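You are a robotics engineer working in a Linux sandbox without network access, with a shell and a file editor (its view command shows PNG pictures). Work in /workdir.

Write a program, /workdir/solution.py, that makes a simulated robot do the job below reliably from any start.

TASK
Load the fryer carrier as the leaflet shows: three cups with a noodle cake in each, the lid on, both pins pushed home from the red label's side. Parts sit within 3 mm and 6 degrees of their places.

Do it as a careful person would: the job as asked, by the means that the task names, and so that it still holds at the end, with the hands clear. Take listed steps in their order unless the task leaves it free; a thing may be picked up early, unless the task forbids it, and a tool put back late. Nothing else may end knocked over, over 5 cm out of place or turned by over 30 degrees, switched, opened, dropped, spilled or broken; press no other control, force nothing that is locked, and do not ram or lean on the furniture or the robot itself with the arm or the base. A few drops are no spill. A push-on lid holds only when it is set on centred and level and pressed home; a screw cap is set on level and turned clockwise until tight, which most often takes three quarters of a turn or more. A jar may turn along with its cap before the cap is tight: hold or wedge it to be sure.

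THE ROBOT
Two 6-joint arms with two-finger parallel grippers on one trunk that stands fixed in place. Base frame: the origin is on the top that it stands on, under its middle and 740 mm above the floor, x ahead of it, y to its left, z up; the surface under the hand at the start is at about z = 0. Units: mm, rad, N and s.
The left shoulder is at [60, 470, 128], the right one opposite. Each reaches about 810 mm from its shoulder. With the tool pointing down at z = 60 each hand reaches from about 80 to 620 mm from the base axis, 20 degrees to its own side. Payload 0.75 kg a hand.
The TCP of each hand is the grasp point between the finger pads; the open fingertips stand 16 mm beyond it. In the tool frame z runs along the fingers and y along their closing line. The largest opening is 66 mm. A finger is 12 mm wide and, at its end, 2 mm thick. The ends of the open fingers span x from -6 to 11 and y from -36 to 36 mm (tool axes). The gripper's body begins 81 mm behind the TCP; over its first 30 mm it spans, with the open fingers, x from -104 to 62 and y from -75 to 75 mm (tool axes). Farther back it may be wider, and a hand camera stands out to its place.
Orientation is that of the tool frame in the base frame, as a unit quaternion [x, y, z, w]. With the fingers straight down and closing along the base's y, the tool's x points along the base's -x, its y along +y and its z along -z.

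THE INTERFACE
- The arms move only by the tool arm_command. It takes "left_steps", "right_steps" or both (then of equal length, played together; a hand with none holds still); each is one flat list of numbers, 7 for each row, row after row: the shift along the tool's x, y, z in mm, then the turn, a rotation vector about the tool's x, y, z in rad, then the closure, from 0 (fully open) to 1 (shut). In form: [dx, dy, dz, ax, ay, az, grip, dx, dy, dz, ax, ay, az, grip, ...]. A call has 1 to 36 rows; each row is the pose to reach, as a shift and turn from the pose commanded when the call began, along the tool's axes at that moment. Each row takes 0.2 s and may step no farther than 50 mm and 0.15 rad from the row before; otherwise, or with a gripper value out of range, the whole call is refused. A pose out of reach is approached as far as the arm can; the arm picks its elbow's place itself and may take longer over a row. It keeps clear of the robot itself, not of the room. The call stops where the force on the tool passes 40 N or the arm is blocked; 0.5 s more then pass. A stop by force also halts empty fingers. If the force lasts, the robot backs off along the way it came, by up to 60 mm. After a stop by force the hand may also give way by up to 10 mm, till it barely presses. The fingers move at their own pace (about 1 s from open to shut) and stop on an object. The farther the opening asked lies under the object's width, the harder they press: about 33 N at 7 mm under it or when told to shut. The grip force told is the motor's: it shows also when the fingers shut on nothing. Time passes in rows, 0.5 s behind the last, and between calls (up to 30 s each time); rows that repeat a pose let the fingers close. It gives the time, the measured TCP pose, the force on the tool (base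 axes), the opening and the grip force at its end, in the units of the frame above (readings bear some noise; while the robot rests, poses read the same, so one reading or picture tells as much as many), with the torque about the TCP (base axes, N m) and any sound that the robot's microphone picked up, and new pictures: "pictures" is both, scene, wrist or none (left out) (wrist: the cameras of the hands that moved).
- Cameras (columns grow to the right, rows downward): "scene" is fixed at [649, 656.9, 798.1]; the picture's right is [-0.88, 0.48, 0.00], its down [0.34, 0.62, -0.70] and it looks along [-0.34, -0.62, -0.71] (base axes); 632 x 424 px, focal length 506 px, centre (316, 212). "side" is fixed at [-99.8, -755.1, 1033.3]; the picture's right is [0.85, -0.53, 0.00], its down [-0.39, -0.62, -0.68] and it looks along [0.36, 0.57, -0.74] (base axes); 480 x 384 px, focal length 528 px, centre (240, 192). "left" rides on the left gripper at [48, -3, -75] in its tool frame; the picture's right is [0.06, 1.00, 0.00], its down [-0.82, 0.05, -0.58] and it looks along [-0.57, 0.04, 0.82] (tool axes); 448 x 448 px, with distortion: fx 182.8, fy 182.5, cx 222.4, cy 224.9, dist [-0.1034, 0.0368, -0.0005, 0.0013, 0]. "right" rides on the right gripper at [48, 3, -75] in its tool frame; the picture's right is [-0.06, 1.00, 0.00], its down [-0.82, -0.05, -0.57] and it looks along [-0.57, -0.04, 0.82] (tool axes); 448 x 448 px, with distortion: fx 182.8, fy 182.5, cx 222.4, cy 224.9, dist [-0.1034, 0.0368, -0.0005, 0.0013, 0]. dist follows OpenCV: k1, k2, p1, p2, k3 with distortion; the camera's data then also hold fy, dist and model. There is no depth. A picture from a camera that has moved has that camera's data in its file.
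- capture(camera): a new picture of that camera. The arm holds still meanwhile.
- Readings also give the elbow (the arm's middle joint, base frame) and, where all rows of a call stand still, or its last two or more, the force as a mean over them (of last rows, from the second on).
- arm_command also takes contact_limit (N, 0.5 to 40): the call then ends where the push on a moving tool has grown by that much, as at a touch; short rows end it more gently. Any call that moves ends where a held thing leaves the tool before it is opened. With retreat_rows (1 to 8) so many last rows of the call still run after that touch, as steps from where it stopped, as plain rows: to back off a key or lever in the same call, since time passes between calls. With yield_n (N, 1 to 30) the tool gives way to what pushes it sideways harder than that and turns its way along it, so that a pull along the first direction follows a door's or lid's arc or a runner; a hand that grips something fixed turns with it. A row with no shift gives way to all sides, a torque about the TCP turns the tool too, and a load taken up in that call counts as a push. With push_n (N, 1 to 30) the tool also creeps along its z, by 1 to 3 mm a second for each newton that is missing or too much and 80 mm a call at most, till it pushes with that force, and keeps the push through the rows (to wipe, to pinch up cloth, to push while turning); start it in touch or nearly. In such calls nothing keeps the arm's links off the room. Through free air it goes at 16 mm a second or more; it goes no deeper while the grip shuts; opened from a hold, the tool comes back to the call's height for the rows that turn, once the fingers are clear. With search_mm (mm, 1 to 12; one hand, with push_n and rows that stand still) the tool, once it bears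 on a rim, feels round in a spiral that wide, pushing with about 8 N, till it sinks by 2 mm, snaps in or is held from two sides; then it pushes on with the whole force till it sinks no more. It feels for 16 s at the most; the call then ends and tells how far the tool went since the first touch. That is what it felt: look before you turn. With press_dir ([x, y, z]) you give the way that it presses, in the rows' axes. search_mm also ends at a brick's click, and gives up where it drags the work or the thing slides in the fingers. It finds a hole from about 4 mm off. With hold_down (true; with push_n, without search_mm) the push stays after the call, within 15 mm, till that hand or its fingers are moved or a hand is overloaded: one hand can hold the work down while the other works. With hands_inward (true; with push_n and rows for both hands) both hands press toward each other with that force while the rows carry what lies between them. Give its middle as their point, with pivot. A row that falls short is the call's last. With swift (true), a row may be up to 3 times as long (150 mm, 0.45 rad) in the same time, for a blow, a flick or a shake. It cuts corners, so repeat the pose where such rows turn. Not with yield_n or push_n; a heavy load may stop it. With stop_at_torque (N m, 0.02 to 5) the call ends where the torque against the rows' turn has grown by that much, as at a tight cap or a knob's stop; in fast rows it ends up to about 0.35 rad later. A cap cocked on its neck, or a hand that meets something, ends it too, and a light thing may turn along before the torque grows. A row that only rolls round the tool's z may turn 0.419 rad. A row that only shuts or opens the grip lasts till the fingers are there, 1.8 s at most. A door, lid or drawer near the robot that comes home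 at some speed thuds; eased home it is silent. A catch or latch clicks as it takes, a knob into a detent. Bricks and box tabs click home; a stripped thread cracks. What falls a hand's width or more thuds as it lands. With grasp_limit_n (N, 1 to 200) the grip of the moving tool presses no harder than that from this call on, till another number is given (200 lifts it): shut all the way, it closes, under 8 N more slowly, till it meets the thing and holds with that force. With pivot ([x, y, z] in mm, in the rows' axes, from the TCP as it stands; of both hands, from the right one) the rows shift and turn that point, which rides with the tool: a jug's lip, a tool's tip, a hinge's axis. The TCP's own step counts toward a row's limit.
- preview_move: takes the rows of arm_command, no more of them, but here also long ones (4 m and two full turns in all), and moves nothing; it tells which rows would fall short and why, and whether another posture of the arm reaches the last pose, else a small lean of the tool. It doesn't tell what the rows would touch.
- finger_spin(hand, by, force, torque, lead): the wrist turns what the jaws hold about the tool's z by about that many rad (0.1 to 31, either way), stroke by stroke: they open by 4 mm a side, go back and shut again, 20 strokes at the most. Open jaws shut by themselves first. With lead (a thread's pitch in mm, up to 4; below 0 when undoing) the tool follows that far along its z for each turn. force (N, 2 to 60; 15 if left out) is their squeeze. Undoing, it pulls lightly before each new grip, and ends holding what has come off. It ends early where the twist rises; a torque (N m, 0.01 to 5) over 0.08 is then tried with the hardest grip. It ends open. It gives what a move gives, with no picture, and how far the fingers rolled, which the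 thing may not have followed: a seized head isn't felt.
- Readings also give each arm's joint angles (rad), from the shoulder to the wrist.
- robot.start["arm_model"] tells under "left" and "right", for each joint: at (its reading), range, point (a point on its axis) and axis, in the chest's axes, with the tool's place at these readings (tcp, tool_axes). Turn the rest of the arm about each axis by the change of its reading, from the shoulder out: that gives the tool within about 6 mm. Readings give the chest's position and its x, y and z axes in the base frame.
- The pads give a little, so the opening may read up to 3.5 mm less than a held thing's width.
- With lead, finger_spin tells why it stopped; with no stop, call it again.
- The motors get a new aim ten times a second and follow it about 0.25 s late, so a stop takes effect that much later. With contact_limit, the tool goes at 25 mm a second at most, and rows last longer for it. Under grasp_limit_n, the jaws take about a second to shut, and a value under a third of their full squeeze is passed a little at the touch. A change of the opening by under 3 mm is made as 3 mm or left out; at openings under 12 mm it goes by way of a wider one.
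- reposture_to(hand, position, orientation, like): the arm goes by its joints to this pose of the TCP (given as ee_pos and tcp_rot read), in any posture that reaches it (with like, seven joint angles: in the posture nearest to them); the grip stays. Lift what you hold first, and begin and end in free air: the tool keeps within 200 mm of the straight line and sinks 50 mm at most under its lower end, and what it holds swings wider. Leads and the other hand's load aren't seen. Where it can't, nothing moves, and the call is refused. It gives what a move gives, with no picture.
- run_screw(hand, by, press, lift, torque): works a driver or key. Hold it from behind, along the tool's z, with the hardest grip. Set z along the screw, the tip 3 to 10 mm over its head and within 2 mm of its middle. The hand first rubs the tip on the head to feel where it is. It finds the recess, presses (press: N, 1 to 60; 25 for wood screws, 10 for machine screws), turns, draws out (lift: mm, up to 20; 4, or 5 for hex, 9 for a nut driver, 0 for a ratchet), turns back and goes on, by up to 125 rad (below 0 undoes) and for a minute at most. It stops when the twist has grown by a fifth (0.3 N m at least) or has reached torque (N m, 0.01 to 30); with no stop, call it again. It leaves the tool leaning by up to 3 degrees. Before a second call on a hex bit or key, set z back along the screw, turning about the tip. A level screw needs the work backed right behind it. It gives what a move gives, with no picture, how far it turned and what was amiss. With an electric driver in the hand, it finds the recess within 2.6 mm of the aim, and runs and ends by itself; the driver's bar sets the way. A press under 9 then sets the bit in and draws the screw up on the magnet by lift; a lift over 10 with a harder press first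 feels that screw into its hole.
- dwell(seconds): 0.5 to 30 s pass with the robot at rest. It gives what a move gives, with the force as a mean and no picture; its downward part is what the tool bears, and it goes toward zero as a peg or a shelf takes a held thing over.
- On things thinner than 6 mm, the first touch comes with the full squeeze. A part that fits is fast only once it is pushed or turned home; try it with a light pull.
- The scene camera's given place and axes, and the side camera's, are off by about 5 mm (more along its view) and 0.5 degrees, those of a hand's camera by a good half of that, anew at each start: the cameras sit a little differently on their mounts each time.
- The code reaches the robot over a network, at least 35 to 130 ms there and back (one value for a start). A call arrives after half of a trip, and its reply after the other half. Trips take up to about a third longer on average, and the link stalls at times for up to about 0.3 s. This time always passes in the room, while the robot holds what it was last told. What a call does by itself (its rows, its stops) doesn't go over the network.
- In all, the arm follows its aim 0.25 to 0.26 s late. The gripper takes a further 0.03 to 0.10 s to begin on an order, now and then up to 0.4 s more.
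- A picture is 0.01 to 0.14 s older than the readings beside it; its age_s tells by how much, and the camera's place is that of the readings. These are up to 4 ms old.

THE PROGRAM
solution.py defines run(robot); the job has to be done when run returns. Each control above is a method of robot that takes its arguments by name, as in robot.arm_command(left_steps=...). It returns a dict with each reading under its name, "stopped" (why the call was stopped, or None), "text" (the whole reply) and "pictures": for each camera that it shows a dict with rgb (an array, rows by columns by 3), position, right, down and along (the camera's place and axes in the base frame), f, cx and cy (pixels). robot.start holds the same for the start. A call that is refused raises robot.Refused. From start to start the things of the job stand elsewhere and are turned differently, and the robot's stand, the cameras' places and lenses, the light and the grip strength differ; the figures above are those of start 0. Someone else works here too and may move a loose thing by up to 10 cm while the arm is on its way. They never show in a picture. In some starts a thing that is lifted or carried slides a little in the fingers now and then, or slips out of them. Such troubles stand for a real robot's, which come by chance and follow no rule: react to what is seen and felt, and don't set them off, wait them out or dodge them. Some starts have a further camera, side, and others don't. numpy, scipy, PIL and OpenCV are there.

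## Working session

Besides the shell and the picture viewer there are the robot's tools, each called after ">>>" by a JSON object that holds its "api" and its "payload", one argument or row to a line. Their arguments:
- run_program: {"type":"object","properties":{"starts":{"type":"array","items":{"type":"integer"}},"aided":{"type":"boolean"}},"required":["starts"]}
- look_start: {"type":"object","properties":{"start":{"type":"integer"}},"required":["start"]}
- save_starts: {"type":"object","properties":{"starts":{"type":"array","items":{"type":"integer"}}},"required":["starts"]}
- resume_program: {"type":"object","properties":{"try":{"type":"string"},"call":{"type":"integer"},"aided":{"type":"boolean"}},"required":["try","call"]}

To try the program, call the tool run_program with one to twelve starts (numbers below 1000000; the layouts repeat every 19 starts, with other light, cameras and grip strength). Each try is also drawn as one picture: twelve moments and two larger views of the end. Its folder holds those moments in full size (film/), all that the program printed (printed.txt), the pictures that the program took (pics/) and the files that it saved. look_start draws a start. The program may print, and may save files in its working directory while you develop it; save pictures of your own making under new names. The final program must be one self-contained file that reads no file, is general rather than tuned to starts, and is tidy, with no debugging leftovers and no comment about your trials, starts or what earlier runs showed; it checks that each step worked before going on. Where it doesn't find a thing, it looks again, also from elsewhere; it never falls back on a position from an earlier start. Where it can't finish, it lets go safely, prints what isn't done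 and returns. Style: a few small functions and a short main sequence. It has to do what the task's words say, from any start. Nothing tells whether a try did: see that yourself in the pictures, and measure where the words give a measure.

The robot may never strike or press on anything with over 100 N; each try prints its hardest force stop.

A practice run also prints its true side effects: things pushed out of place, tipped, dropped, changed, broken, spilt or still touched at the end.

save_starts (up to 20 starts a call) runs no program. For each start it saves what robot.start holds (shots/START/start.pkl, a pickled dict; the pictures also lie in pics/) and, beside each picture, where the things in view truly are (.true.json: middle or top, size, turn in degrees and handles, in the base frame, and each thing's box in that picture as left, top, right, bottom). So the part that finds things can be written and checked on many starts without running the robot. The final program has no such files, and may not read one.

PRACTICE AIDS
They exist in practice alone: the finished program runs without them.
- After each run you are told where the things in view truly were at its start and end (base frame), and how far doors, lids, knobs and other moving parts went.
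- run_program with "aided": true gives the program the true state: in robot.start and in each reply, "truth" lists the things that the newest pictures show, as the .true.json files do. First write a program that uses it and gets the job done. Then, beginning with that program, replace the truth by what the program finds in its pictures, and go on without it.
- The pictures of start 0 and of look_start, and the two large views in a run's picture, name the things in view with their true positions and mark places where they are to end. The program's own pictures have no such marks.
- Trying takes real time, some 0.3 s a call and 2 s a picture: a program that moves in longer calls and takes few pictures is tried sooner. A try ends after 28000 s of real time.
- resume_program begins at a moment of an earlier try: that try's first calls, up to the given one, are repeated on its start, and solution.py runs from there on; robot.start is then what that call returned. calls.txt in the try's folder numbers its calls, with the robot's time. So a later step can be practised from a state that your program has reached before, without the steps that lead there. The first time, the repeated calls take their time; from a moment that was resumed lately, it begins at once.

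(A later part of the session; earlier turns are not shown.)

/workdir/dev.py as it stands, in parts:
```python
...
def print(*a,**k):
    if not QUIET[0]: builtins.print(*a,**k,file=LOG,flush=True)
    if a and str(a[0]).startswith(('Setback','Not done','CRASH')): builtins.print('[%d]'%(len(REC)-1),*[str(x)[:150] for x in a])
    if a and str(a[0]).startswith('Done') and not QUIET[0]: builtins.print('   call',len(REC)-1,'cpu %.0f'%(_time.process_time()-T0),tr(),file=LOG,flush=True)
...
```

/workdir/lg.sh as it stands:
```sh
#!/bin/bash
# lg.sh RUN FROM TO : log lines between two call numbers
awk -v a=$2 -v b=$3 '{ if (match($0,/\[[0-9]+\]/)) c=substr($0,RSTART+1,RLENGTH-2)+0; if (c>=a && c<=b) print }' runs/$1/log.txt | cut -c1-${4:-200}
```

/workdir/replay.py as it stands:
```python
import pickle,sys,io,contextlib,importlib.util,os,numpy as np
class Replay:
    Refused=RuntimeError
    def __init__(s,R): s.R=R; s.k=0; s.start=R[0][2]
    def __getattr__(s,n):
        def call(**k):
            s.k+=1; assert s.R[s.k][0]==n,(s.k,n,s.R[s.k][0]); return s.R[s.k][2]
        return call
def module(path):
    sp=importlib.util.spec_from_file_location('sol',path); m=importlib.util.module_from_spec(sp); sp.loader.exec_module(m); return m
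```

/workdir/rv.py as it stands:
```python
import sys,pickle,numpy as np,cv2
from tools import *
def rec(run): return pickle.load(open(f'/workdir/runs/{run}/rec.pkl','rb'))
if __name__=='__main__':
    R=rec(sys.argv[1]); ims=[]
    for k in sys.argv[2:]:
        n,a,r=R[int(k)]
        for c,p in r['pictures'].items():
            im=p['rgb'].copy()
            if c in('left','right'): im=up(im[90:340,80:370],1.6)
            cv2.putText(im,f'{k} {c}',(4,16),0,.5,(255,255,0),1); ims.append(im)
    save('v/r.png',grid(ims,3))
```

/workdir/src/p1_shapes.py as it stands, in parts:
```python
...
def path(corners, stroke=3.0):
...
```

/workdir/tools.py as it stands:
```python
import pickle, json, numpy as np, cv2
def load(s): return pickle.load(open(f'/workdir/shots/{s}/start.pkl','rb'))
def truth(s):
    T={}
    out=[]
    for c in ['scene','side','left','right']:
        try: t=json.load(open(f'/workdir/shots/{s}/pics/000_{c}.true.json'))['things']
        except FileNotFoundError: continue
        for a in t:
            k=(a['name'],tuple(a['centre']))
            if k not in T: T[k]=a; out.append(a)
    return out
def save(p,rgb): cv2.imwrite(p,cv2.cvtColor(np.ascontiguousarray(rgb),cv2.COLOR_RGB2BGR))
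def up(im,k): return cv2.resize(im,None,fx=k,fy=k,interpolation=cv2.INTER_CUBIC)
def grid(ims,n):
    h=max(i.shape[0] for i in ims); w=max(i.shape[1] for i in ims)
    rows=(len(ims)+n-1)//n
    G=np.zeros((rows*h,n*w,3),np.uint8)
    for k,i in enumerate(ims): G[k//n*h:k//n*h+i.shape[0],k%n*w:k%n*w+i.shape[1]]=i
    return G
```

```bash
cd /workdir && cat src/p1_shapes.py; python3 br.py '04[48]*'
```

```text
# ---------------------------------------------------------------- shapes
# An outline is an array of short strokes: the middle of each, then its direction times its length.

WELLS, POSTS = (-68, 0, 68), (-112, 112)
FLOOR, DECK, POST_TOP, HOLE = 7.6, 23, 79.4, 67.5
CUP_HEIGHT, CAKE_HEIGHT, PIN_HEAD, PIN_TIP, DISH_FLOOR = 46, 36, 12, 46, 4
CAKE_SEAT, RIM, SHANK = FLOOR + 3.5, FLOOR + CUP_HEIGHT, PIN_TIP - PIN_HEAD
FINGER = np.array([(15.4, 20.9, -23.4), (8.4, 0.27, 16.1), (-1.55, 0.07, 15.4), (-27, 7.1, -53.9)])


def path(corners, stroke=3.0):
    parts = []
    for a, b in itertools.pairwise(np.array(corners, float)):
        count = max(1, round(norm(b - a) / stroke))
        middles = a + np.outer((np.arange(count) + 0.5) / count, b - a)
        parts.append(np.c_[middles, np.tile((b - a) / count, (count, 1))])
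    return np.vstack(parts)


def rectangle(x, y, z, half_x, half_y, stroke=3.0):
    signs = ((1, 1), (1, -1), (-1, -1), (-1, 1), (1, 1))
    return path([(x + a * half_x, y + b * half_y, z) for a, b in signs], stroke)


def circle(centre, radius, axis=(0, 0, 1), count=56):
    u = np.cross(axis, (0, 1, 0)) / norm(axis)
    v = np.cross(axis, u) / norm(axis)
    angle = np.arange(count)[:, None] * 2 * np.pi / count
    return np.c_[centre + radius * (np.cos(angle) * u + np.sin(angle) * v),
                 2 * np.pi * radius / count * (np.cos(angle) * v - np.sin(angle) * u)]


def flanks(a, b, radius, eye, end_radius=None):
    """The two lines that bound a rod as seen from eye."""
    a, b = np.array(a, float), np.array(b, float)
    axis = (b - a) / norm(b - a)
    toward = eye - a - axis * ((eye - a) @ axis)
    cos = min(radius / norm(toward), 0.99)
    toward /= norm(toward)
    sides = [cos * toward + s * np.sqrt(1 - cos ** 2) * np.cross(axis, toward) for s in (-1, 1)]
    return np.vstack([path([a + radius * s, b + (end_radius or radius) * s], 2.5) for s in sides])


def rod(a, b, radius, eye):
    parts = [flanks(a, b, radius, eye)]
    for end, outward in ((a, np.subtract(a, b)), (b, np.subtract(b, a))):
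        rim = circle(np.array(end), radius, outward, round(2 * radius))
        sight = eye - rim[:, :3]
        parts.append(rim[(sight @ outward > 0) | ((sight * (rim[:, :3] - end)).sum(1) > 0)])
    return np.vstack(parts)


def block(x, y, half_x, half_y, low, high):
    return (x - half_x, y - half_y, low), (x + half_x, y + half_y, high)


def drum(radius, low, high, x=0, y=0):
    return [block(x, y, radius * np.cos(a), radius * np.sin(a), low, high) for a in (0.3, 0.62, 0.95, 1.27)]


def hidden(points, eye, blocks, margin):
    """Which points have one of the blocks, grown by margin, between them and the eye."""
    blocks = np.array(blocks, float)[:, :, None]
    sight = eye - points + 1e-9
    a, b = (blocks[:, 0] - margin - points) / sight, (blocks[:, 1] + margin - points) / sight
    enter, leave = np.minimum(a, b).max(2), np.maximum(a, b).min(2)
    return ((leave > np.maximum(enter, 0)) & (enter < 1)).any(0)


def distance_to(points, blocks, axes=3):
    """How far each point lies from the nearest block; with two axes, as seen from above."""
    points, blocks = points[:, :axes], np.array(blocks, float)[:, :, None, :axes]
    beyond = np.maximum(blocks[:, 0] - points, points - blocks[:, 1])
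    return (norm(np.maximum(beyond, 0), axis=2) + np.minimum(beyond.max(2), 0)).min(0)


def corners_of(blocks, spacing=35):
    grids = [itertools.product(*[np.linspace(a, b, int((b - a) / spacing) + 2) for a, b in zip(*one)])
             for one in blocks]
    return np.array([point for grid in grids for point in grid])


def unhidden(outline, eye, blocks):
    return outline[~hidden(outline[:, :3], eye, blocks, -0.15)]


CARRIER_BODY = [block(0, 0, 42, 130, FLOOR - 3, FLOOR), block(0, 0, 42, 104.2, FLOOR, DECK),
                *[block(0, y, 8, 8, FLOOR, POST_TOP - 4.2) for y in POSTS],
                *[block(0, y, 5.1, 5.1, FLOOR, POST_TOP) for y in POSTS]]
CARRIER_HANDLE = [block(80, 0, 38, 42, 10, 35), block(133, 0, 22, 12, 27, 67), block(170, 0, 20, 12, 48, 86)]
KNOB = [block(0, 0, 7.7, 28.7, 4, 31)]
HAND_BODY = corners_of([((-104, -75, -111), (62, 75, -81)), ((30, -22, -95), (70, 22, -65))], 22)
HAND = [block(0, 0, 12, 25, -20, 16), block(0, 0, 28, 45, -81, -20), block(0, 0, 65, 75, -220, -81)]


def carrier_outline(eye):
    """x runs from the label's side to the handle, y along the wells."""
    plate = rectangle(0, 0, FLOOR, 42, 130)
    parts = [plate[abs(plate[:, 1]) > 104], rectangle(0, 0, DECK, 42, 104.2),
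             rod((116.4, 0, 38), (183.3, 0, 75.7), 12.1, eye)]
    parts += [circle(np.array((0, y, DECK)), 28.6) for y in WELLS]
    for y in POSTS:
        side = np.sign(y)
        parts += [rectangle(0, y, POST_TOP, 5.1, 5.1, 2), rectangle(0, y, POST_TOP - 4.2, 8, 8, 2),
                  flanks((42, 40 * side, 13), (73.5, 40 * side, 13), 2, eye),
                  flanks((73.5, 40 * side, 13), (116.4, 12 * side, 38), 2, eye)]
        for x in (-8, 8):
            parts.append(circle(np.array((x, y, HOLE)), 3.3, (1, 0, 0), 14))
            parts += [path([(x, y + d, FLOOR), (x, y + d, POST_TOP - 4.2)]) for d in (-8, 8)]
    return unhidden(np.vstack(parts), eye, CARRIER_BODY)


def facing(ring, eye):
    return (ring[:, :2] * (eye[:2] - ring[:, :2])).sum(1) > 0


def cup_outline(eye):
    rim, foot = circle(np.array((0, 0, CUP_HEIGHT)), 28.1), circle(np.array((0, 0, 1.5)), 27.3)
    parts = [rim[facing(rim, eye) | (eye[2] > CUP_HEIGHT)], foot[facing(foot, eye) | (eye[2] < 0)]]
    if eye[2] > CUP_HEIGHT + 5:
        floor = circle(np.array((0, 0, 3.5)), 24.8)
        through_top = floor[:, :2] + (eye[:2] - floor[:, :2]) * (CUP_HEIGHT - 3.5) / (eye[2] - 3.5)
        parts += [circle(np.array((0, 0, CUP_HEIGHT)), 25.8), floor[norm(through_top, axis=1) < 24.5]]
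    if norm(eye[:2]) > 35:
        parts.append(flanks((0, 0, 3), (0, 0, 42), 28.1, eye))
    return np.vstack(parts)


def cake_outline(eye):
    """Only what bounds the cake against its ground: it has no sharp edges of its own."""
    top, foot = circle(np.array((0, 0, 32)), 23), circle(np.array((0, 0, 2.5)), 21)
    near = facing(top, eye)
    sides = [flanks((0, 0, 2.5), (0, 0, 32), 21, eye, 23)] if near.any() else []
    return np.vstack([top[near != (eye[2] > 32)], foot[near != (eye[2] < 2.5)], *sides])


def lid_outline(eye):
    """y runs along the lid."""
    parts = [rectangle(0, 0, 4, 31.9, 129), rectangle(0, 0, 4, 24.6, 93.8), rectangle(0, 0, 31, 7.7, 28.7, 2),
             rectangle(0, 0, 5.5, 7.7, 28.7, 2), *[rectangle(0, y, 4, 9, 9, 2) for y in POSTS]]
    parts += [path([(x, y, 5.5), (x, y, 31)]) for x in (-7.7, 7.7) for y in (-28.7, 28.7)]
    return unhidden(np.vstack(parts), eye, KNOB)


def pin_outline(eye):
    """x runs from the middle of the eight-sided head to the tip."""
    angle = np.pi / 8 + np.arange(9) * np.pi / 4
    corner = 9.6 * np.c_[0 * angle, np.cos(angle), np.sin(angle)]
    shown = ((eye - corner[:8]) * (corner[:8] + corner[1:])).sum(1) > 0
    half = np.array((PIN_HEAD - 0.3, 0, 0))
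    shank = np.vstack([flanks(half, (PIN_TIP - 5, 0, 0), 2.7, eye),
                       flanks((PIN_TIP - 5, 0, 0), (PIN_TIP, 0, 0), 2.7, eye, 0.8),
                       path([(PIN_TIP, -0.8, 0), (PIN_TIP, 0.8, 0)])])
    parts = [unhidden(shank, eye, [block(0, 0, PIN_HEAD, 8, -8, 8)])]
    for k in range(8):
        if shown[k] or shown[k - 1]:
            parts.append(path([corner[k] - half, corner[k] + half], 2.5))
        parts += [path(corner[k:k + 2] + s * half, 2.5) for s in (-1, 1) if shown[k] != (s * eye[0] > PIN_HEAD)]
    return np.vstack(parts)


def dish_outline(eye):
    return rectangle(0, 0, 16, 124, 94, 6)


def leaflet_outline(eye):
    return path([(-96, -210, 0), (-96, 210, 0), (39, 210, 265), (39, -210, 265), (-96, -210, 0)], 8)


def finger_outline(gap):
    ridge, tip, heel, root = FINGER
    one = path([0.6 * ridge + 0.4 * tip, tip, heel, 0.15 * heel + 0.85 * root], 1.5) + (0, gap / 2, 0, 0, 0, 0)
    return np.vstack([one, one * (1, -1, 1, 1, -1, 1)])


@functools.cache
def hand_points(gap):
    """Points on the outside of the gripper, in its tool frame."""
    ridge, tip, heel, root = FINGER
    rims = path([(27, 30, -50), ridge, (11, 2.5, 16), (-6, 2.5, 16), (-12, 20, -23), (-27, 30, -54)], 8)
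    one = np.vstack([rims, path([(25, 7, -45), tip, heel, root], 8)])[:, :3] + (0, gap / 2, 0)
    return np.vstack([one, one * (1, -1, 1), HAND_BODY])


class Kind:
    """A sort of thing. It looks the same at so many turns round its upright; mark is a point of its colour."""

    def __init__(self, name, outline, blocks, turns, mark=(0, 0, 0), colour=None, rest=0.0):
        self.name, self.outline, self.blocks, self.turns = name, outline, blocks, turns
        self.mark, self.colour, self.rest = np.array(mark, float), colour, rest
        self.layer = "yellow" if outline is cake_outline else "plain"
        self.points = corners_of(blocks)
        self.radius = norm(self.points, axis=1).max()

    def resting(self, tilt=0.0):
        """Its pose on the table; a round thing may be tilted onto its side or its top."""
        if not tilt:
            return flat(0, 0, self.rest)
        half, radius = self.points[:, 2].max() / 2, norm(self.points[:, :2], axis=1).max()
        return frame((0, 0, radius if tilt == LYING else half), (0, tilt, 0)) @ flat(0, 0, -half)

    def yaws(self, tilt, spacing):
        """Turns round the upright in which it looks different."""
        turns = 1 if tilt == LYING else self.turns
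        return np.arange(0, 2 * np.pi / turns, spacing) if turns < ROUND else [0]


ROUND, LYING = 24, np.pi / 2
CARRIER = Kind("carrier", carrier_outline, CARRIER_BODY + CARRIER_HANDLE, 1, (150, 0, 57), "red")
CUP = Kind("cup", cup_outline, drum(28, 0, CUP_HEIGHT), ROUND, (0, 0, 23))
CAKE = Kind("cake", cake_outline, drum(22.5, 0, CAKE_HEIGHT), ROUND, (0, 0, 18), "yellow")
LID = Kind("lid", lid_outline, KNOB + [block(0, 0, 32, 129, 0, 4)], 2, (0, 0, 22), "red")
PIN = Kind("pin", pin_outline, [block(0, 0, PIN_HEAD, 9, -9, 9), block(29, 0, 17, 2.7, -2.7, 2.7)], 1,
           colour="yellow", rest=9)
DISH = Kind("dish", dish_outline, [block(0, 0, 125, 95, 0, 3), *[block(x, 0, 3, 95, 0, 16) for x in (-122, 122)],
                                   *[block(0, y, 125, 3, 0, 16) for y in (-92, 92)]], 2)
LEAFLET = Kind("leaflet", leaflet_outline,
               [block(z / 3.9, 0, 96 - z / 3.9, 210, z, z + 27) for z in range(0, 260, 27)], 1)

044_start121 left brace y -17 post -110 dist 95 turn 0 shift 0 [('0', '20.6')]
044_start121 right brace y 17 post 116 dist 95 turn 0 shift 0 [('0', '18.7')]
044_start123 left brace y -17 post -110 dist 95 turn 0 shift 0 [('0', '18.7')]
044_start123 right brace y -9 post 119 dist 121 turn -1 shift 1 [('0', '-1.0'), ('2', '-1.0'), ('-2', '20.3')]
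044_start124 left brace y -17 post -107 dist 95 turn 0 shift 0 [('0', '22.8')]
044_start124 right brace y 21 post 115 dist 91 turn 0 shift 0 [('0', '18.5')]
044_start125 left brace y -13 post -108 dist 99 turn 0 shift 1 [('0', '23.7')]
044_start125 right brace y -4 post 103 dist 116 turn 0 shift 1 [('0', '23.0')]
044_start126 left brace y -19 post -106 dist 93 turn 0 shift 1 [('0', '-0.1'), ('2', '25.2')]
044_start126 right brace y 18 post 120 dist 94 turn -1 shift 1 [('0', '21.8')]
044_start127 left brace y -21 post -124 dist 91 turn 0 shift 0 [('0', '18.1')]
044_start127 right brace y -18 post 111 dist 130 turn 0 shift 0 [('0', '22.1')]
044_start128 left brace y -13 post -114 dist 99 turn 0 shift 0 [('0', '24.6')]
044_start128 right brace y 16 post 118 dist 96 turn 0 shift 0 [('0', '21.4')]
044_start130 left brace y -21 post -110 dist 91 turn 0 shift 0 [('0', '19.0')]
044_start130 right brace y 22 post 116 dist 90 turn 0 shift 0 [('0', '20.3')]
048_start129 left brace y -16 post -110 dist 96 turn 0 shift 0 [('0', '19.9')]
048_start129 right brace y -12 post 109 dist 124 turn 0 shift 1 [('0', '0.9'), ('2', '22.7')]
048_start131 left brace y -21 post -111 dist 91 turn 1 shift 1 [('0', '22.1')]
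048_start131 right brace y -13 post 113 dist 125 turn 0 shift 0 [('0', '1.4'), ('2', '1.3'), ('-2', '23.5')]
048_start132 left brace y -14 post -123 dist 98 turn 0 shift 0 [('0', '0.4'), ('2', '0.8'), ('-2', '0.5'), ('4', '2.1'), ('-4', '12.1')]
048_start133 left brace y -13 post -108 dist 99 turn 0 shift 0 [('0', '23.5')]
048_start133 right brace y 21 post 111 dist 91 turn 0 shift 0 [('0', '-0.4'), ('2', '-0.1'), ('-2', '-0.6'), ('4', '23.6')]
048_start134 left brace y -19 post -102 dist 93 turn 0 shift 1 [('0', '23.9')]
048_start134 right brace y 25 post 112 dist 87 turn 0 shift 0 [('0', '22.2')]
048_start135 right brace y 11 post -108 dist 123 turn 0 shift 0 [('0', '23.5')]
048_start135 left brace y 11 post 108 dist 101 turn 0 shift 0 [('0', '23.0')]
048_start139 left brace y -88 post -110 dist 24 turn 0 shift 0 [('0', '0.3'), ('2', '21.2')]
048_start139 left brace y 9 post 118 dist 103 turn 0 shift 0 [('0', '20.8')]
048_start149 left brace y 8 post -108 dist 120 turn 0 shift 0 [('0', '21.7')]
```

```bash
cd /workdir && ./lg.sh 048_start132 268 325 170 | grep -v "^  fit.* meas" | head -80; cat tr.py; python3 tr.py 048_start132 280 425 pin v | head -60
```

```text
  lower [270] True 3 [-1.6 -1.1  2.1] [-0.2  0.  -0.3] [-16.2, 12.7, 2.9]
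  load [271] lid  [ 0.3 -0.1 -0.6] [-0.9 -0.4 -0.2]
  fit 158 [274] obse carrier 0.71 len 898 moved [-1.9  0.3  2.8] [ 0.  -0.2 -0.3] at [374.5  33.5   2.8]
Done: lid
   call 274 cpu 65 rier(437,31,43|-90,0) cup(363,-37,31|142,0) cake(364,30,30|-141,0) cup(362,31,31|80,0) cake(362,98,30|63,0) cup(363,99,31|-138,0) cake(361,-38,30|39,0)
  pin_effort [0. 0. 0.] 10.6
PICK [274] pin right cost 9.5 [ 499.9 -214.7   20.8] pitch 0.25 [ 0.6  0.6  1.5 -0.2  1.1  1.2]
  fit 160 [279] obse pin 0.78 len 182 moved [-0.2 -0.6  0.4] [ 0. -0. -0.] at [ 499.8 -215.4    9.4]
  fit 161 [281] obse pin 0.76 len 244 moved [-0.8 -0.4  0.9] [ 0.  -0.1 -0.6] at [ 499.1 -215.4    9.9]
  settle True 1 [-0.5 -1.2 -1.9] [0.2 0.2 0.1]
  lower [284] True 2 [-0.3  0.7  0.5] [ 0.2 -0.  -0.2] [2.1, 2.0, 4.1]
  settle True 0 [-0.3  0.7  0.5] [ 0.2 -0.  -0.2]
  fingers [285] right 0 17.3 32.8
  load [286] pin ref [ 0.1 -0.  -0.2] [ 0.1 -0.   0.6]
  fit 164 [291] obse carrier 0.67 len 536 moved [-0.5 -0.9 -1.3] [0.1 0.1 0.4] at [373.9  33.2  -1.3]
  fingers [292] left 0 0.0 17.2
  settle True 1 [0.8 1.  0.1] [ 0.1 -0.1  0.2]
  lower [296] True 2 [-0.3 -0.8  1.1] [-0.4 -0.1  0.2] [2.9, -2.1, 6.2]
  load [299] pin  [-0.   0.  -0.2] [-0.1 -0.   0. ]
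  fit 167 [299] obse carrier 0.73 len 504 moved [-0.6 -0.6 -1.4] [-0.1 -0.   0.1] at [373.9  33.1  -1.4]
  load [302] pin  [ 0.   0.  -0.3] [-0.1  0.   0.3]
  fit 170 [302] obse carrier 0.76 len 357 moved [1.  0.4 0.3] [-0.   0.  -0.1] at [375.   33.8   0.3]
  fit 171 [303] obse carrier 0.58 len 223 moved [-0.3  2.3 -0.7] [0.2 0.  0.4] at [374.3  36.   -0.7]
  across [303] z,slope 67.4 -0.2 -> 65.5 -1.5 [(67.0, 0)]
  settle True 3 [ 0.6 -0.7  0.1] [-0.2  0.   0. ]
  load [309] pin  [-0.   0.  -0.3] [-0.3  0.1 -0.1]
  fit 175 [309] obse carrier 0.76 len 530 moved [ 0.  -0.5 -0.5] [ 0.   0.  -0.1] at [374.1  34.4  -0.5]
  load [312] pin  [-0.   0.  -0.3] [-0.3  0.1 -0.1]
  fit 178 [312] obse carrier 0.75 len 518 moved [0.2 0.4 0.3] [ 0.1 -0.  -0.1] at [374.2  35.1   0.3]
  feed [312] 0 0.4
  settle True 3 [0.5 0.3 1. ] [ 0.2 -0.1 -0.1]
  load [316] pin  [-0.   0.  -0.3] [-0.2  0.1 -0.1]
  fit 181 [316] obse carrier 0.74 len 499 moved [ 0.1 -0.3  0. ] [-0.   0.   0.1] at [374.1  34.6   0. ]
  fit 182 [317] obse carrier 0.63 len 227 moved [-1.7  2.   0.1] [ 0.3 -0.4 -0.5] at [372.3  36.7   0.1]
  across [317] z,slope 70.5 1.1 -> 69.3 0.6 [(70.0, 1)]
  settle True 2 [ 0.5  0.4 -0.1] [ 0.3 -0.2  0. ]
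  load [322] pin  [-0.   0.  -0.3] [-0.2  0.1 -0.1]
  fit 186 [322] obse carrier 0.76 len 506 moved [ 0.4 -0.2 -0.3] [ 0.1 -0.   0.1] at [373.9  34.9  -0.3]
  load [325] pin  [-0.   0.  -0.3] [-0.2  0.  -0. ]
  fit 189 [325] obse carrier 0.76 len 543 moved [-0.2 -0.1 -0.7] [-0.   0.   0.1] at [373.3  35.   -0.7]
  feed [325] 2 0.8
  settle True 2 [ 0.2 -1.5 -0.3] [-0.1 -0.2  0.2]
import sys,pickle,numpy as np
R=pickle.load(open(f'/workdir/runs/{sys.argv[1]}/rec.pkl','rb')); a,b=int(sys.argv[2]),int(sys.argv[3]); w=sys.argv[4]; last=None
for k in range(a,b+1):
    n,x,r=R[k]
    if n=='arm_command':
        s='left' if 'left_steps' in x else 'right'
        if len(sys.argv)>5: print(k,s[0],len(x[s+'_steps'])//7,r['time_s'],r[s+'_ee_pos'],r[s+'_finger_gap'],r[s+'_force'],(r['stopped'] or '')[:60],[l for l in r['text'].split('\n') if 'sound' in l or 'thud' in l])
    elif r.get('truth'):
        o=' '.join('(%d,%d,%d|%d,%d)'%(*t['centre'],t['yaw'],t['tilt']) for t in r['truth'] if w in t['name'])
        if o!=last and o: print(k,'   ',o); last=o
280 r 7 496.9 [486.8, -226.3, 59.5] 30.9 [0.6, 0.8, 4.2]  []
281     (227,142,9|149,0) (501,-226,9|-120,0)
282 r 3 498.2 [488.0, -227.3, 43.4] 30.9 [1.4, 2.1, 3.8]  []
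283 r 4 499.5 [488.5, -227.2, 26.3] 30.9 [2.4, 0.9, 5.0]  []
284 r 3 500.7 [488.6, -226.6, 20.0] 30.9 [2.1, 2.0, 4.1]  []
285 r 4 502.2 [487.6, -227.0, 18.8] 17.3 [0.2, -0.7, 4.3]  []
286     (227,142,9|149,0) (500,-227,9|-120,0)
287 r 7 504.4 [488.3, -225.8, 58.7] 17.3 [0.8, -0.3, -7.7]  []
288 r 5 505.9 [487.4, -222.6, 154.0] 17.3 [-1.0, 1.1, -7.1]  []
289 r 19 510.3 [296.2, -469.9, 227.0] 17.3 [10.5, 0.9, 2.4]  []
290 l 24 515.7 [368.4, 29.8, 165.2] 39.4 [-9.4, 9.8, -0.8]  []
291     (227,142,9|149,0) (310,-471,211|-91,14)
292 l 4 519.5 [368.7, 28.2, 165.6] 0.0 [-10.3, 8.0, -2.5]  []
293 l 3 520.6 [368.2, 27.4, 150.3] 0.0 [2.9, -1.6, 5.5]  []
294 l 2 521.6 [369.0, 27.3, 139.9] 0.0 [2.8, -1.6, 5.5]  []
295 l 6 523.3 [368.8, 25.1, 112.5] 0.0 [3.3, -2.8, 4.4]  []
296 l 3 524.5 [368.9, 25.6, 106.4] 0.0 [2.9, -2.1, 6.2]  []
297 l 10 527.0 [373.6, 16.9, 106.4] 0.0 [4.6, -1.7, 27.3]  []
298 r 23 532.2 [303.2, -93.6, 162.1] 17.3 [-5.0, -11.5, -3.3]  []
299     (227,142,9|149,0) (315,-83,154|-90,0)
300 r 6 534.4 [304.1, -93.0, 86.8] 17.3 [0.6, 1.3, 4.8]  []
301 r 6 536.1 [305.0, -93.5, 75.5] 17.3 [0.1, 1.6, 4.0]  []
302     (227,142,9|149,0) (316,-82,67|-89,0)
304 r 2 537.7 [311.7, -93.1, 76.1] 17.3 [-5.9, -8.7, -0.9]  []
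305 r 2 538.6 [312.2, -93.0, 77.6] 17.3 [-6.5, -10.2, -2.0]  []
306 r 2 539.5 [312.7, -93.9, 77.3] 17.3 [0.4, 0.7, 2.3]  []
307 r 3 540.7 [314.8, -92.3, 77.2] 17.3 [-7.1, -10.8, 0.0]  []
308 r 3 541.8 [314.9, -91.8, 76.9] 17.3 [-10.7, -9.5, 1.0]  []
309     (227,142,9|149,0) (326,-80,69|-89,1)
310 r 3 543.3 [314.9, -91.7, 76.9] 17.3 [-10.3, -8.8, 2.4]  []
311 r 3 544.5 [315.0, -91.6, 76.8] 17.3 [-9.2, 0.0, 3.4]  []
313 r 2 545.8 [315.4, -96.1, 74.5] 17.3 [8.3, 14.9, -2.5]  []
314 r 2 546.7 [309.5, -92.8, 78.6] 17.3 [1.8, 1.6, -7.4]  []
315 r 2 547.6 [307.1, -91.1, 77.6] 17.3 [3.2, 5.5, -4.2]  []
316     (227,142,9|149,0) (318,-79,70|-89,1)
318 r 2 549.2 [311.9, -93.8, 80.9] 17.3 [-6.7, -10.0, -0.7]  []
319 r 2 550.1 [312.5, -93.0, 79.0] 17.3 [0.3, 0.5, 4.2]  []
320 r 3 551.3 [314.2, -92.4, 79.0] 17.3 [-6.2, -10.2, -2.0]  []
321 r 3 552.4 [314.7, -92.4, 79.0] 17.3 [-8.4, -10.7, -0.6]  []
322     (227,142,9|149,0) (326,-81,71|-89,1)
323 r 3 553.9 [314.7, -91.9, 79.1] 17.3 [-11.6, -10.9, -0.8]  []
324 r 3 555.1 [314.7, -92.1, 77.0] 17.3 [0.4, 11.5, -1.1]  []
325     (227,142,9|149,0) (326,-80,69|-89,0)
326 r 2 556.4 [314.3, -96.1, 76.0] 17.3 [6.7, 12.4, -2.3]  []
327 r 2 557.4 [307.1, -93.9, 76.9] 17.3 [7.0, 10.5, -2.8]  []
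328     (227,142,9|149,0) (318,-82,69|-89,0)
330 r 2 558.9 [312.3, -92.3, 76.9] 17.3 [-6.1, -10.8, -1.1]  []
331 r 2 559.9 [312.2, -94.9, 73.6] 17.3 [0.8, 1.0, 3.8]  []
332 r 2 560.8 [312.1, -92.8, 74.4] 17.3 [-3.8, -7.7, 0.2]  []
333 r 3 561.9 [314.1, -90.8, 74.7] 17.3 [-4.7, -7.3, 0.4]  []
334 r 3 563.1 [315.0, -91.5, 74.5] 17.3 [-5.6, -4.6, 1.1]  []
335     (227,142,9|149,0) (326,-80,66|-89,1)
336 r 3 564.6 [315.0, -91.9, 74.5] 17.3 [-10.9, -10.9, 0.1]  []
337 r 3 565.7 [315.0, -91.8, 74.5] 17.3 [-9.4, -4.8, 0.1]  []
339 r 2 567.0 [314.9, -97.5, 72.9] 17.3 [7.6, 12.6, -2.3]  []
340 r 2 567.9 [307.5, -90.5, 77.3] 17.3 [1.8, 5.8, -4.0]  []
341 r 2 568.8 [305.9, -92.7, 74.0] 17.3 [6.4, 12.1, -1.3]  []
342     (227,142,9|149,0) (317,-81,65|-89,1)
344 r 2 570.4 [311.1, -92.7, 80.3] 17.3 [0.2, 0.7, -7.5]  []
345 r 2 571.3 [311.0, -94.0, 80.7] 17.3 [7.2, 10.9, -2.8]  []
```

```bash
cd /workdir && python3 rv.py 048_start132 328 329 338 362 367 388
```

```text
(no output)
```

View /workdir/v/r.png

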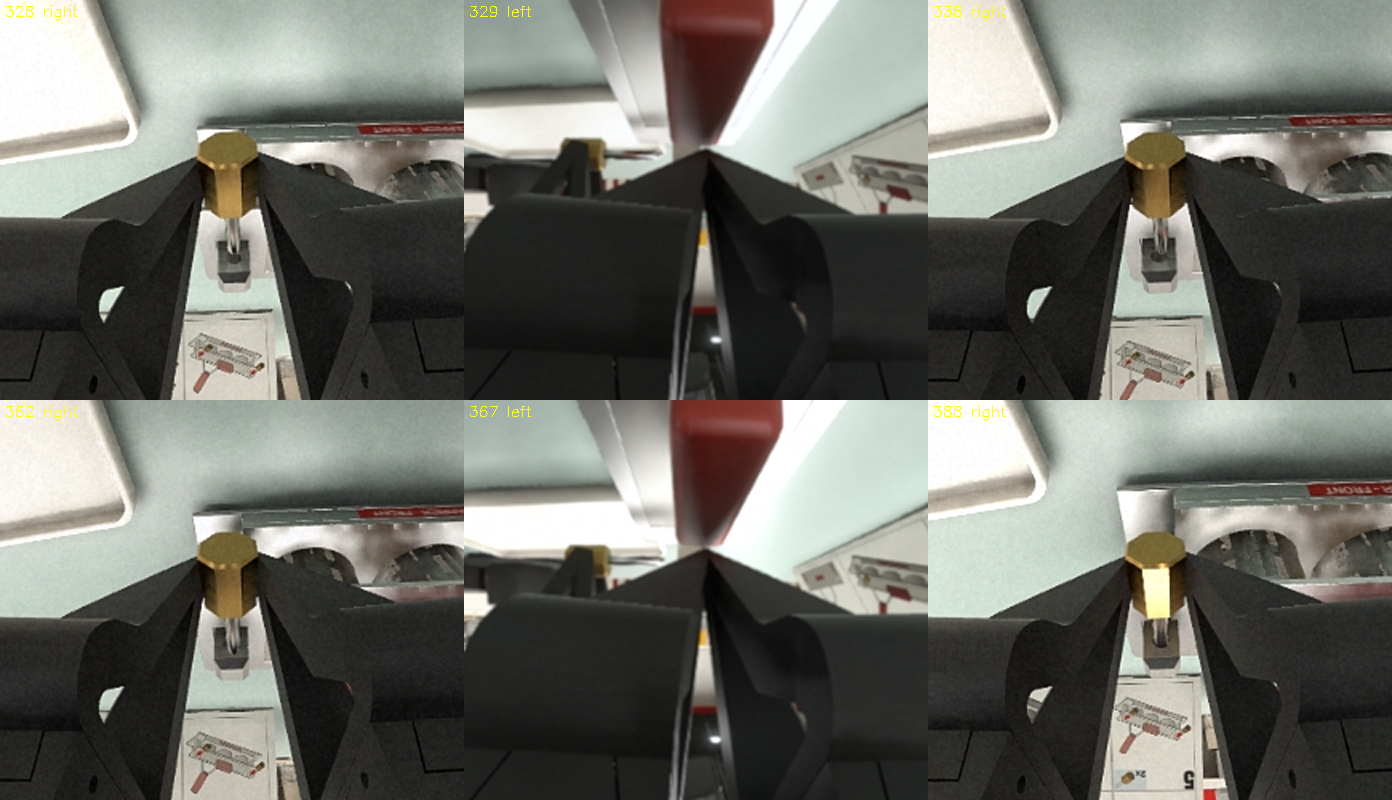

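```bash
cd /workdir && cat rq.py; ls; ./lg.sh 048_start149 340 570 170 | grep -v "^  fit" | head -150
```

```text
# replay a run offline up to a call with all fits logged: rq.py RUN UPTO  -> /tmp/rq_RUN
import sys,os,re; os.environ['OMP_NUM_THREADS']=os.environ['OPENBLAS_NUM_THREADS']='1'
from replay import *; from rv import rec
name=sys.argv[1]
s=open(f'/workdir/runs/{name}/solution.py').read().replace("pickle.dump(REC,","(REC,").replace("QUIET[0]=q or thing.dropped","QUIET[0]=q")
s=s.replace("    im=cv2.resize(self.picture['rgb'],","    im=cv2.resize(self.picture['rgb'] if layer=='plain' else np.uint8(self.picture['rgb']*.5+127*self.colour(layer)[...,None]*(1,1,0)),")
d='/tmp/rq_'+name; os.makedirs(d,exist_ok=True); os.chdir(d); open('s.py','w').write(s)
with contextlib.redirect_stdout(io.StringIO()): module('s.py').run(Replay(rec(name)[:int(sys.argv[2])+1]))
a1.py
a2.py
a3.py
a4.py
a5.py
a6.py
a7.py
a8.py
b1.py
b2.py
b3.py
b4.py
b5.py
br.py
build.sh
cams6.pkl
cd.pkl
cd1.py
cd2.py
cd3.py
cd4.py
cd5.py
cf.py
cg.py
ck.py
cl.py
co.py
co2.py
co3.py
col.py
cov.py
crop.py
cs.py
dev.py
drop.py
ds.py
e1.py
ex2.py
exp.py
fits.pkl
fr.pkl
fr1.py
fr2.pkl
fr3.py
gc.pkl
gf.pkl
gx.py
gy.py
gz.py
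id1.py
id2.py
id3.py
id4.py
kin.py
lag.pkl
lg.sh
ly.py
map.py
mc.py
me.py
mem.py
mock.py
mon.sh
mv.py
o1.txt
o2.txt
off.py
ov
pics
pins.py
plan_test.py
pp.py
pt2.py
pt3.py
pt4.py
pv.py
pz.py
replay.py
res.py
restart.off
rq.py
runs
rv.py
sh1.py
sh2.py
sh3.py
shots
slips.py
sol_006.py
sol_007.py
solution.py
src
src_bak1
src_bak2
src_bak3
start0
stop.py
sub.py
sv.py
t1.py
tools.py
tr.py
v
vis.py
w2.py
wk.py
wk2.py
xd.py
xd2.py
xn.py
ys.py
yv.py
  fingers [340] left 0 17.5 31.3
  load [341] pin ref [-0.8 -0.   0.9] [0.  0.4 0.3]
  load [346] pin  [ 0.  0. -0.] [ 0.1 -0.5 -0.2]
  lower [348] True 2 [0.7 1.7 0.6] [-0.2 -0.1 -0. ] [3.9, -10.6, 12.4]
PICK [350] pin right cost 12.1 [226.6 -30.   18.4] pitch 0.45 [1.  0.7 1.3 0.4 1.4 0.9]
  settle True 1 [-0.1 -0.4 -2.7] [-0.2  0.4  0.2]
  lower [360] True 2 [ 0.9  0.6 -0.9] [ 0.2 -0.   0. ] [1.5, 1.5, 4.1]
  settle True 0 [ 0.9  0.6 -0.9] [ 0.2 -0.   0. ]
  fingers [361] right 0 17.5 31.0
  load [362] pin ref [-0.2  0.2 -0.6] [-0.2  0.3  0.2]
   [363] ['stopped in row 7 (right hand): the held thing left the tool; the commanded pose is now the measured one']
Setback: the right arm stopped in row 7 (right hand): the held thing left the tool; the commanded pose is now the measured one
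CONFIRM [371] pin True  [176. -60.] [177.  -59.8] -179 err 1.6 -2 tilt 0.0
CONFIRM [381] pin True sure [177.  -59.8] [177.1 -59.6] -177 err 1.5 0 tilt 0.0
  pin_effort [0. 0. 0.] 13.6
PICK [381] pin right cost 19.9 [172.3 -60.9  19.5] pitch 0.27 [ 1.4  0.3  1.9 -0.3  0.8 -1.6]
  settle True 1 [0.3 0.4 0.9] [-0.3 -0.1 -0.3]
  lower [390] True 3 [ 0.5 -1.4 -2.2] [-0.5 -0.   0. ] [-2.4, -11.0, 2.3]
  settle True 1 [ 0.3  1.1 -1.3] [0.1 0.1 0.1]
  fingers [392] right 0 17.9 31.2
  load [393] pin ref [-1.4 -0.3  0.5] [-0.4 -0.7 -1. ]
   [394] ['stopped in row 7 (right hand): the held thing left the tool; the commanded pose is now the measured one']
Setback: the right arm stopped in row 7 (right hand): the held thing left the tool; the commanded pose is now the measured one
CONFIRM [400] pin True  [188. -88.] [186.2 -86. ] -150 err 34.2 -180 tilt 0.0
CONFIRM [410] pin True sure [186.2 -86. ] [184.4 -85.9] -150 err 32.6 -180 tilt 0.0
  pin_effort [0. 0. 0.] 30.5
PICK [410] pin left cost 19.0 [ 68.5 293.1  19.6] pitch 0.25 [ 1.7 -0.2  2.6 -0.2  1.  -0.6]
  settle True 1 [-0.5  0.1  0.5] [-0.3  0.1 -0.1]
  lower [420] True 2 [ 1.1  0.6 -1.2] [ 0.1 -0.   0.2] [1.1, -1.1, 6.9]
  settle True 0 [ 1.1  0.6 -1.2] [ 0.1 -0.   0.2]
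  fingers [421] left 0 17.5 30.9
  load [422] pin ref [-1.8 -0.1  2.5] [  0.  -10.2  -0.9]
  load [427] pin  [ 1.3  0.  -2.6] [-0.6  0.2  0.2]
  lower [432] False 5 [ 2.6 -1.2  2.7] [-0.5 -0.4  0.1] [2.9, 0.4, 12.0]
PICK [434] pin right cost 14.6 [226.6 -30.   18.4] pitch 0.45 [1.  0.7 1.3 0.4 1.4 0.9]
  settle True 1 [-0.6 -0.4 -1. ] [ 0.1 -0.1 -0.1]
  lower [445] True 2 [ 0.3 -1.1 -0.8] [ 0.1  0.1 -0. ] [1.7, 3.9, 4.8]
  settle True 0 [ 0.3 -1.1 -0.8] [ 0.1  0.1 -0. ]
  fingers [446] right 0 17.5 30.9
  load [447] pin ref [ 0.   0.1 -0.4] [-0.3  0.2 -0.5]
  fingers [453] left 0 0.0 8.9
  settle True 1 [ 1.1  1.5 -0.3] [0.2 0.1 0.3]
  lower [457] True 2 [ 0.4 -2.   1.1] [-0.4  0.1  0.2] [2.0, 0.0, 5.8]
  load [460] pin  [ 0.5  0.1 -0.8] [-0.3  0.2  0.3]
  load [463] pin  [ 0.6  0.1 -1.1] [-0.2  0.1  0.4]
  across [464] z,slope 66.6 -0.2 -> 66.7 -0.2 [(65.0, 0)]
  settle True 6 [-0.1 -0.8  0.4] [-0.3 -0.   0.2]
  load [473] pin  [-0.9  0.1  2.8] [ 0.1 -0.1 -0.6]
  load [476] pin  [ 0.8  0.1 -1.6] [-0.1 -0.2  0.2]
  load [479] pin  [ 1.3  0.1 -2.9] [-0.1 -0.1 -0. ]
  load [482] pin  [ 1.   0.1 -1.8] [-0.3 -0.2  0.5]
  load [485] pin  [ 0.8  0.1 -1.5] [-0.1 -0.1  0.3]
  load [488] pin  [ 0.6  0.1 -1.1] [0.2 0.1 0.3]
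  feed [488] 0 21.7
  settle True 2 [-0.3  0.5  0. ] [-0.1  0.1 -0. ]
  lower [505] True 2 [-0.8 -0.3 -1. ] [-0.  -0.1 -0.2] [1.1, -1.5, 4.7]
  settle True 0 [-0.8 -0.3 -0. ] [-0.  -0.1 -0.2]
  fingers [506] left 0 40.1 31.2
  yellow 2 1.00
Done: pin 1
   call 510 cpu 173 rier(225,93,43|-103,0) cup(137,43,31|-55,0) cake(152,109,30|-25,0) cup(166,176,31|178,0) cake(166,175,30|-45,0) cup(152,109,31|-70,0) cake(137,42,30|1
  pin_effort [0. 0. 0.] 32.9
PICK [510] pin left cost 46.7 [184.3 -88.3  20.4] pitch 0.49 [ 1.5  1.   0.7 -0.3  1.5  2.1]
  settle True 4 [-0.3  0.2  0.3] [-18.5  -4.1   0.1]
  lower [524] True 4 [ 0.5 -1.6 -1. ] [-17.5  -4.2  -0.2] [-2.0, 4.7, 23.8]
  settle True 1 [ 0.3 -0.7  0.5] [-17.2  -3.2  -0.2]
  fingers [526] left 0 23.1 30.8
Setback: the pin was missed
  pin_effort [0. 0. 0.] 265.7
  pin_effort [35.  0.  0.] inf
  pin_effort [24.7 24.7  0. ] inf
  pin_effort [ 0. 35.  0.] 290.4
  pin_effort [-24.7  24.7   0. ] 300.6
  pin_effort [-35.   0.   0.] inf
  pin_effort [-24.7 -24.7   0. ] 271.8
  pin_effort [ -0. -35.   0.] 245.2
  pin_effort [ 24.7 -24.7   0. ] inf
  settle True 5 [ 0.5 -0.8  0.6] [-0.4 -0.2 -0. ]
  lower [546] True 2 [-1.   0.4 -0.4] [ 0.1  0.2 -0.1] [-0.3, -1.3, 5.8]
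  settle True 3 [ 0.3  0.1 -0.5] [0.1 0.2 0.2]
  fingers [550] left 0 15.5 30.9
Setback: no way to reach the pin
  pin_effort [0. 0. 0.] 246.5
  pin_effort [35.  0.  0.] inf
  pin_effort [24.7 24.7  0. ] inf
  pin_effort [ 0. 35.  0.] 267.7
  pin_effort [-24.7  24.7   0. ] 280.8
  pin_effort [-35.   0.   0.] 277.2
  pin_effort [-24.7 -24.7   0. ] 258.1
  pin_effort [ -0. -35.   0.] inf
  pin_effort [ 24.7 -24.7   0. ] inf
Setback: no way to reach the pin
  pin_effort [0. 0. 0.] 246.5
  pin_effort [35.  0.  0.] inf
  pin_effort [24.7 24.7  0. ] inf
  pin_effort [ 0. 35.  0.] 267.7
  pin_effort [-24.7  24.7   0. ] 280.8
  pin_effort [-35.   0.   0.] 277.2
  pin_effort [-24.7 -24.7   0. ] 258.1
  pin_effort [ -0. -35.   0.] inf
  pin_effort [ 24.7 -24.7   0. ] inf
Setback: no way to reach the pin
  pin_effort [0. 0. 0.] 246.5
  pin_effort [35.  0.  0.] inf
  pin_effort [24.7 24.7  0. ] inf
  pin_effort [ 0. 35.  0.] 267.7
  pin_effort [-24.7  24.7   0. ] 280.8
  pin_effort [-35.   0.   0.] 277.2
  pin_effort [-24.7 -24.7   0. ] 258.1
  pin_effort [ -0. -35.   0.] inf
  pin_effort [ 24.7 -24.7   0. ] inf
Setback: no way to reach the pin
  pin_effort [0. 0. 0.] 246.5
  pin_effort [35.  0.  0.] inf
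  pin_effort [24.7 24.7  0. ] inf
  pin_effort [ 0. 35.  0.] 267.7
  pin_effort [-24.7  24.7   0. ] 280.8
  pin_effort [-35.   0.   0.] 277.2
  pin_effort [-24.7 -24.7   0. ] 258.1
  pin_effort [ -0. -35.   0.] inf
  pin_effort [ 24.7 -24.7   0. ] inf
Setback: no way to reach the pin
  pin_effort [0. 0. 0.] 246.5
  pin_effort [35.  0.  0.] inf
  pin_effort [24.7 24.7  0. ] inf
  pin_effort [ 0. 35.  0.] 267.7
  pin_effort [-24.7  24.7   0. ] 280.8
  pin_effort [-35.   0.   0.] 277.2
  pin_effort [-24.7 -24.7   0. ] 258.1
  pin_effort [ -0. -35.   0.] inf
  pin_effort [ 24.7 -24.7   0. ] inf
Setback: no way to reach the pin
Not done: pin 2
rss 381
```

```bash
cd /workdir && python3 - <<'E'
from rv import *
R=rec('048_start149')
print([(k,list(r[2].get('pictures') or [])) for k,r in enumerate(R) if 392<k<411 or 510<k<535 if r[2].get('pictures')])
for t in R[410][2]['truth']: print(t['name'],t['centre'],t['yaw'])
E
python3 - <<'E'
import sys; sys.path.insert(0,'/workdir')
from rv import *
R=rec('048_start149')
ims=[]
for k in range(394,540):
    for c,p in (R[k][2].get('pictures') or {}).items():
        if k in (400,404,410) or 510<k<535:
            im=cv2.resize(p['rgb'],(448,448)).copy(); cv2.putText(im,f'{k} {c}',(4,16),0,.5,(255,255,0),1); ims.append(im)
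save('/workdir/v/r.png',grid(ims[:9],3))
E
```

```text
[(393, ['right']), (395, ['right']), (399, ['left']), (400, ['right']), (402, ['right']), (404, ['right']), (406, ['right']), (408, ['right']), (410, ['right']), (514, ['left']), (516, ['left']), (533, ['left']), (534, ['right'])]
fryer carrier [231.0, 94.0, 43.0] -100.0
perforated steel cup [145.0, 41.0, 31.0] -53.0
small noodle cake [158.0, 107.0, 30.0] -23.0
perforated steel cup [169.0, 175.0, 31.0] -179.0
small noodle cake [169.0, 174.0, 30.0] -43.0
perforated steel cup [157.0, 107.0, 31.0] -67.0
small noodle cake [145.0, 40.0, 30.0] 18.0
carrier lid [158.0, 107.0, 70.0] 80.0
brass locking pin [84.0, 308.0, 9.0] -50.0
brass locking pin [170.0, -92.0, 9.0] -60.0
white cake dish [203.0, -193.0, 8.0] -70.0
leaflet [475.0, -94.0, 133.0] -88.0
```

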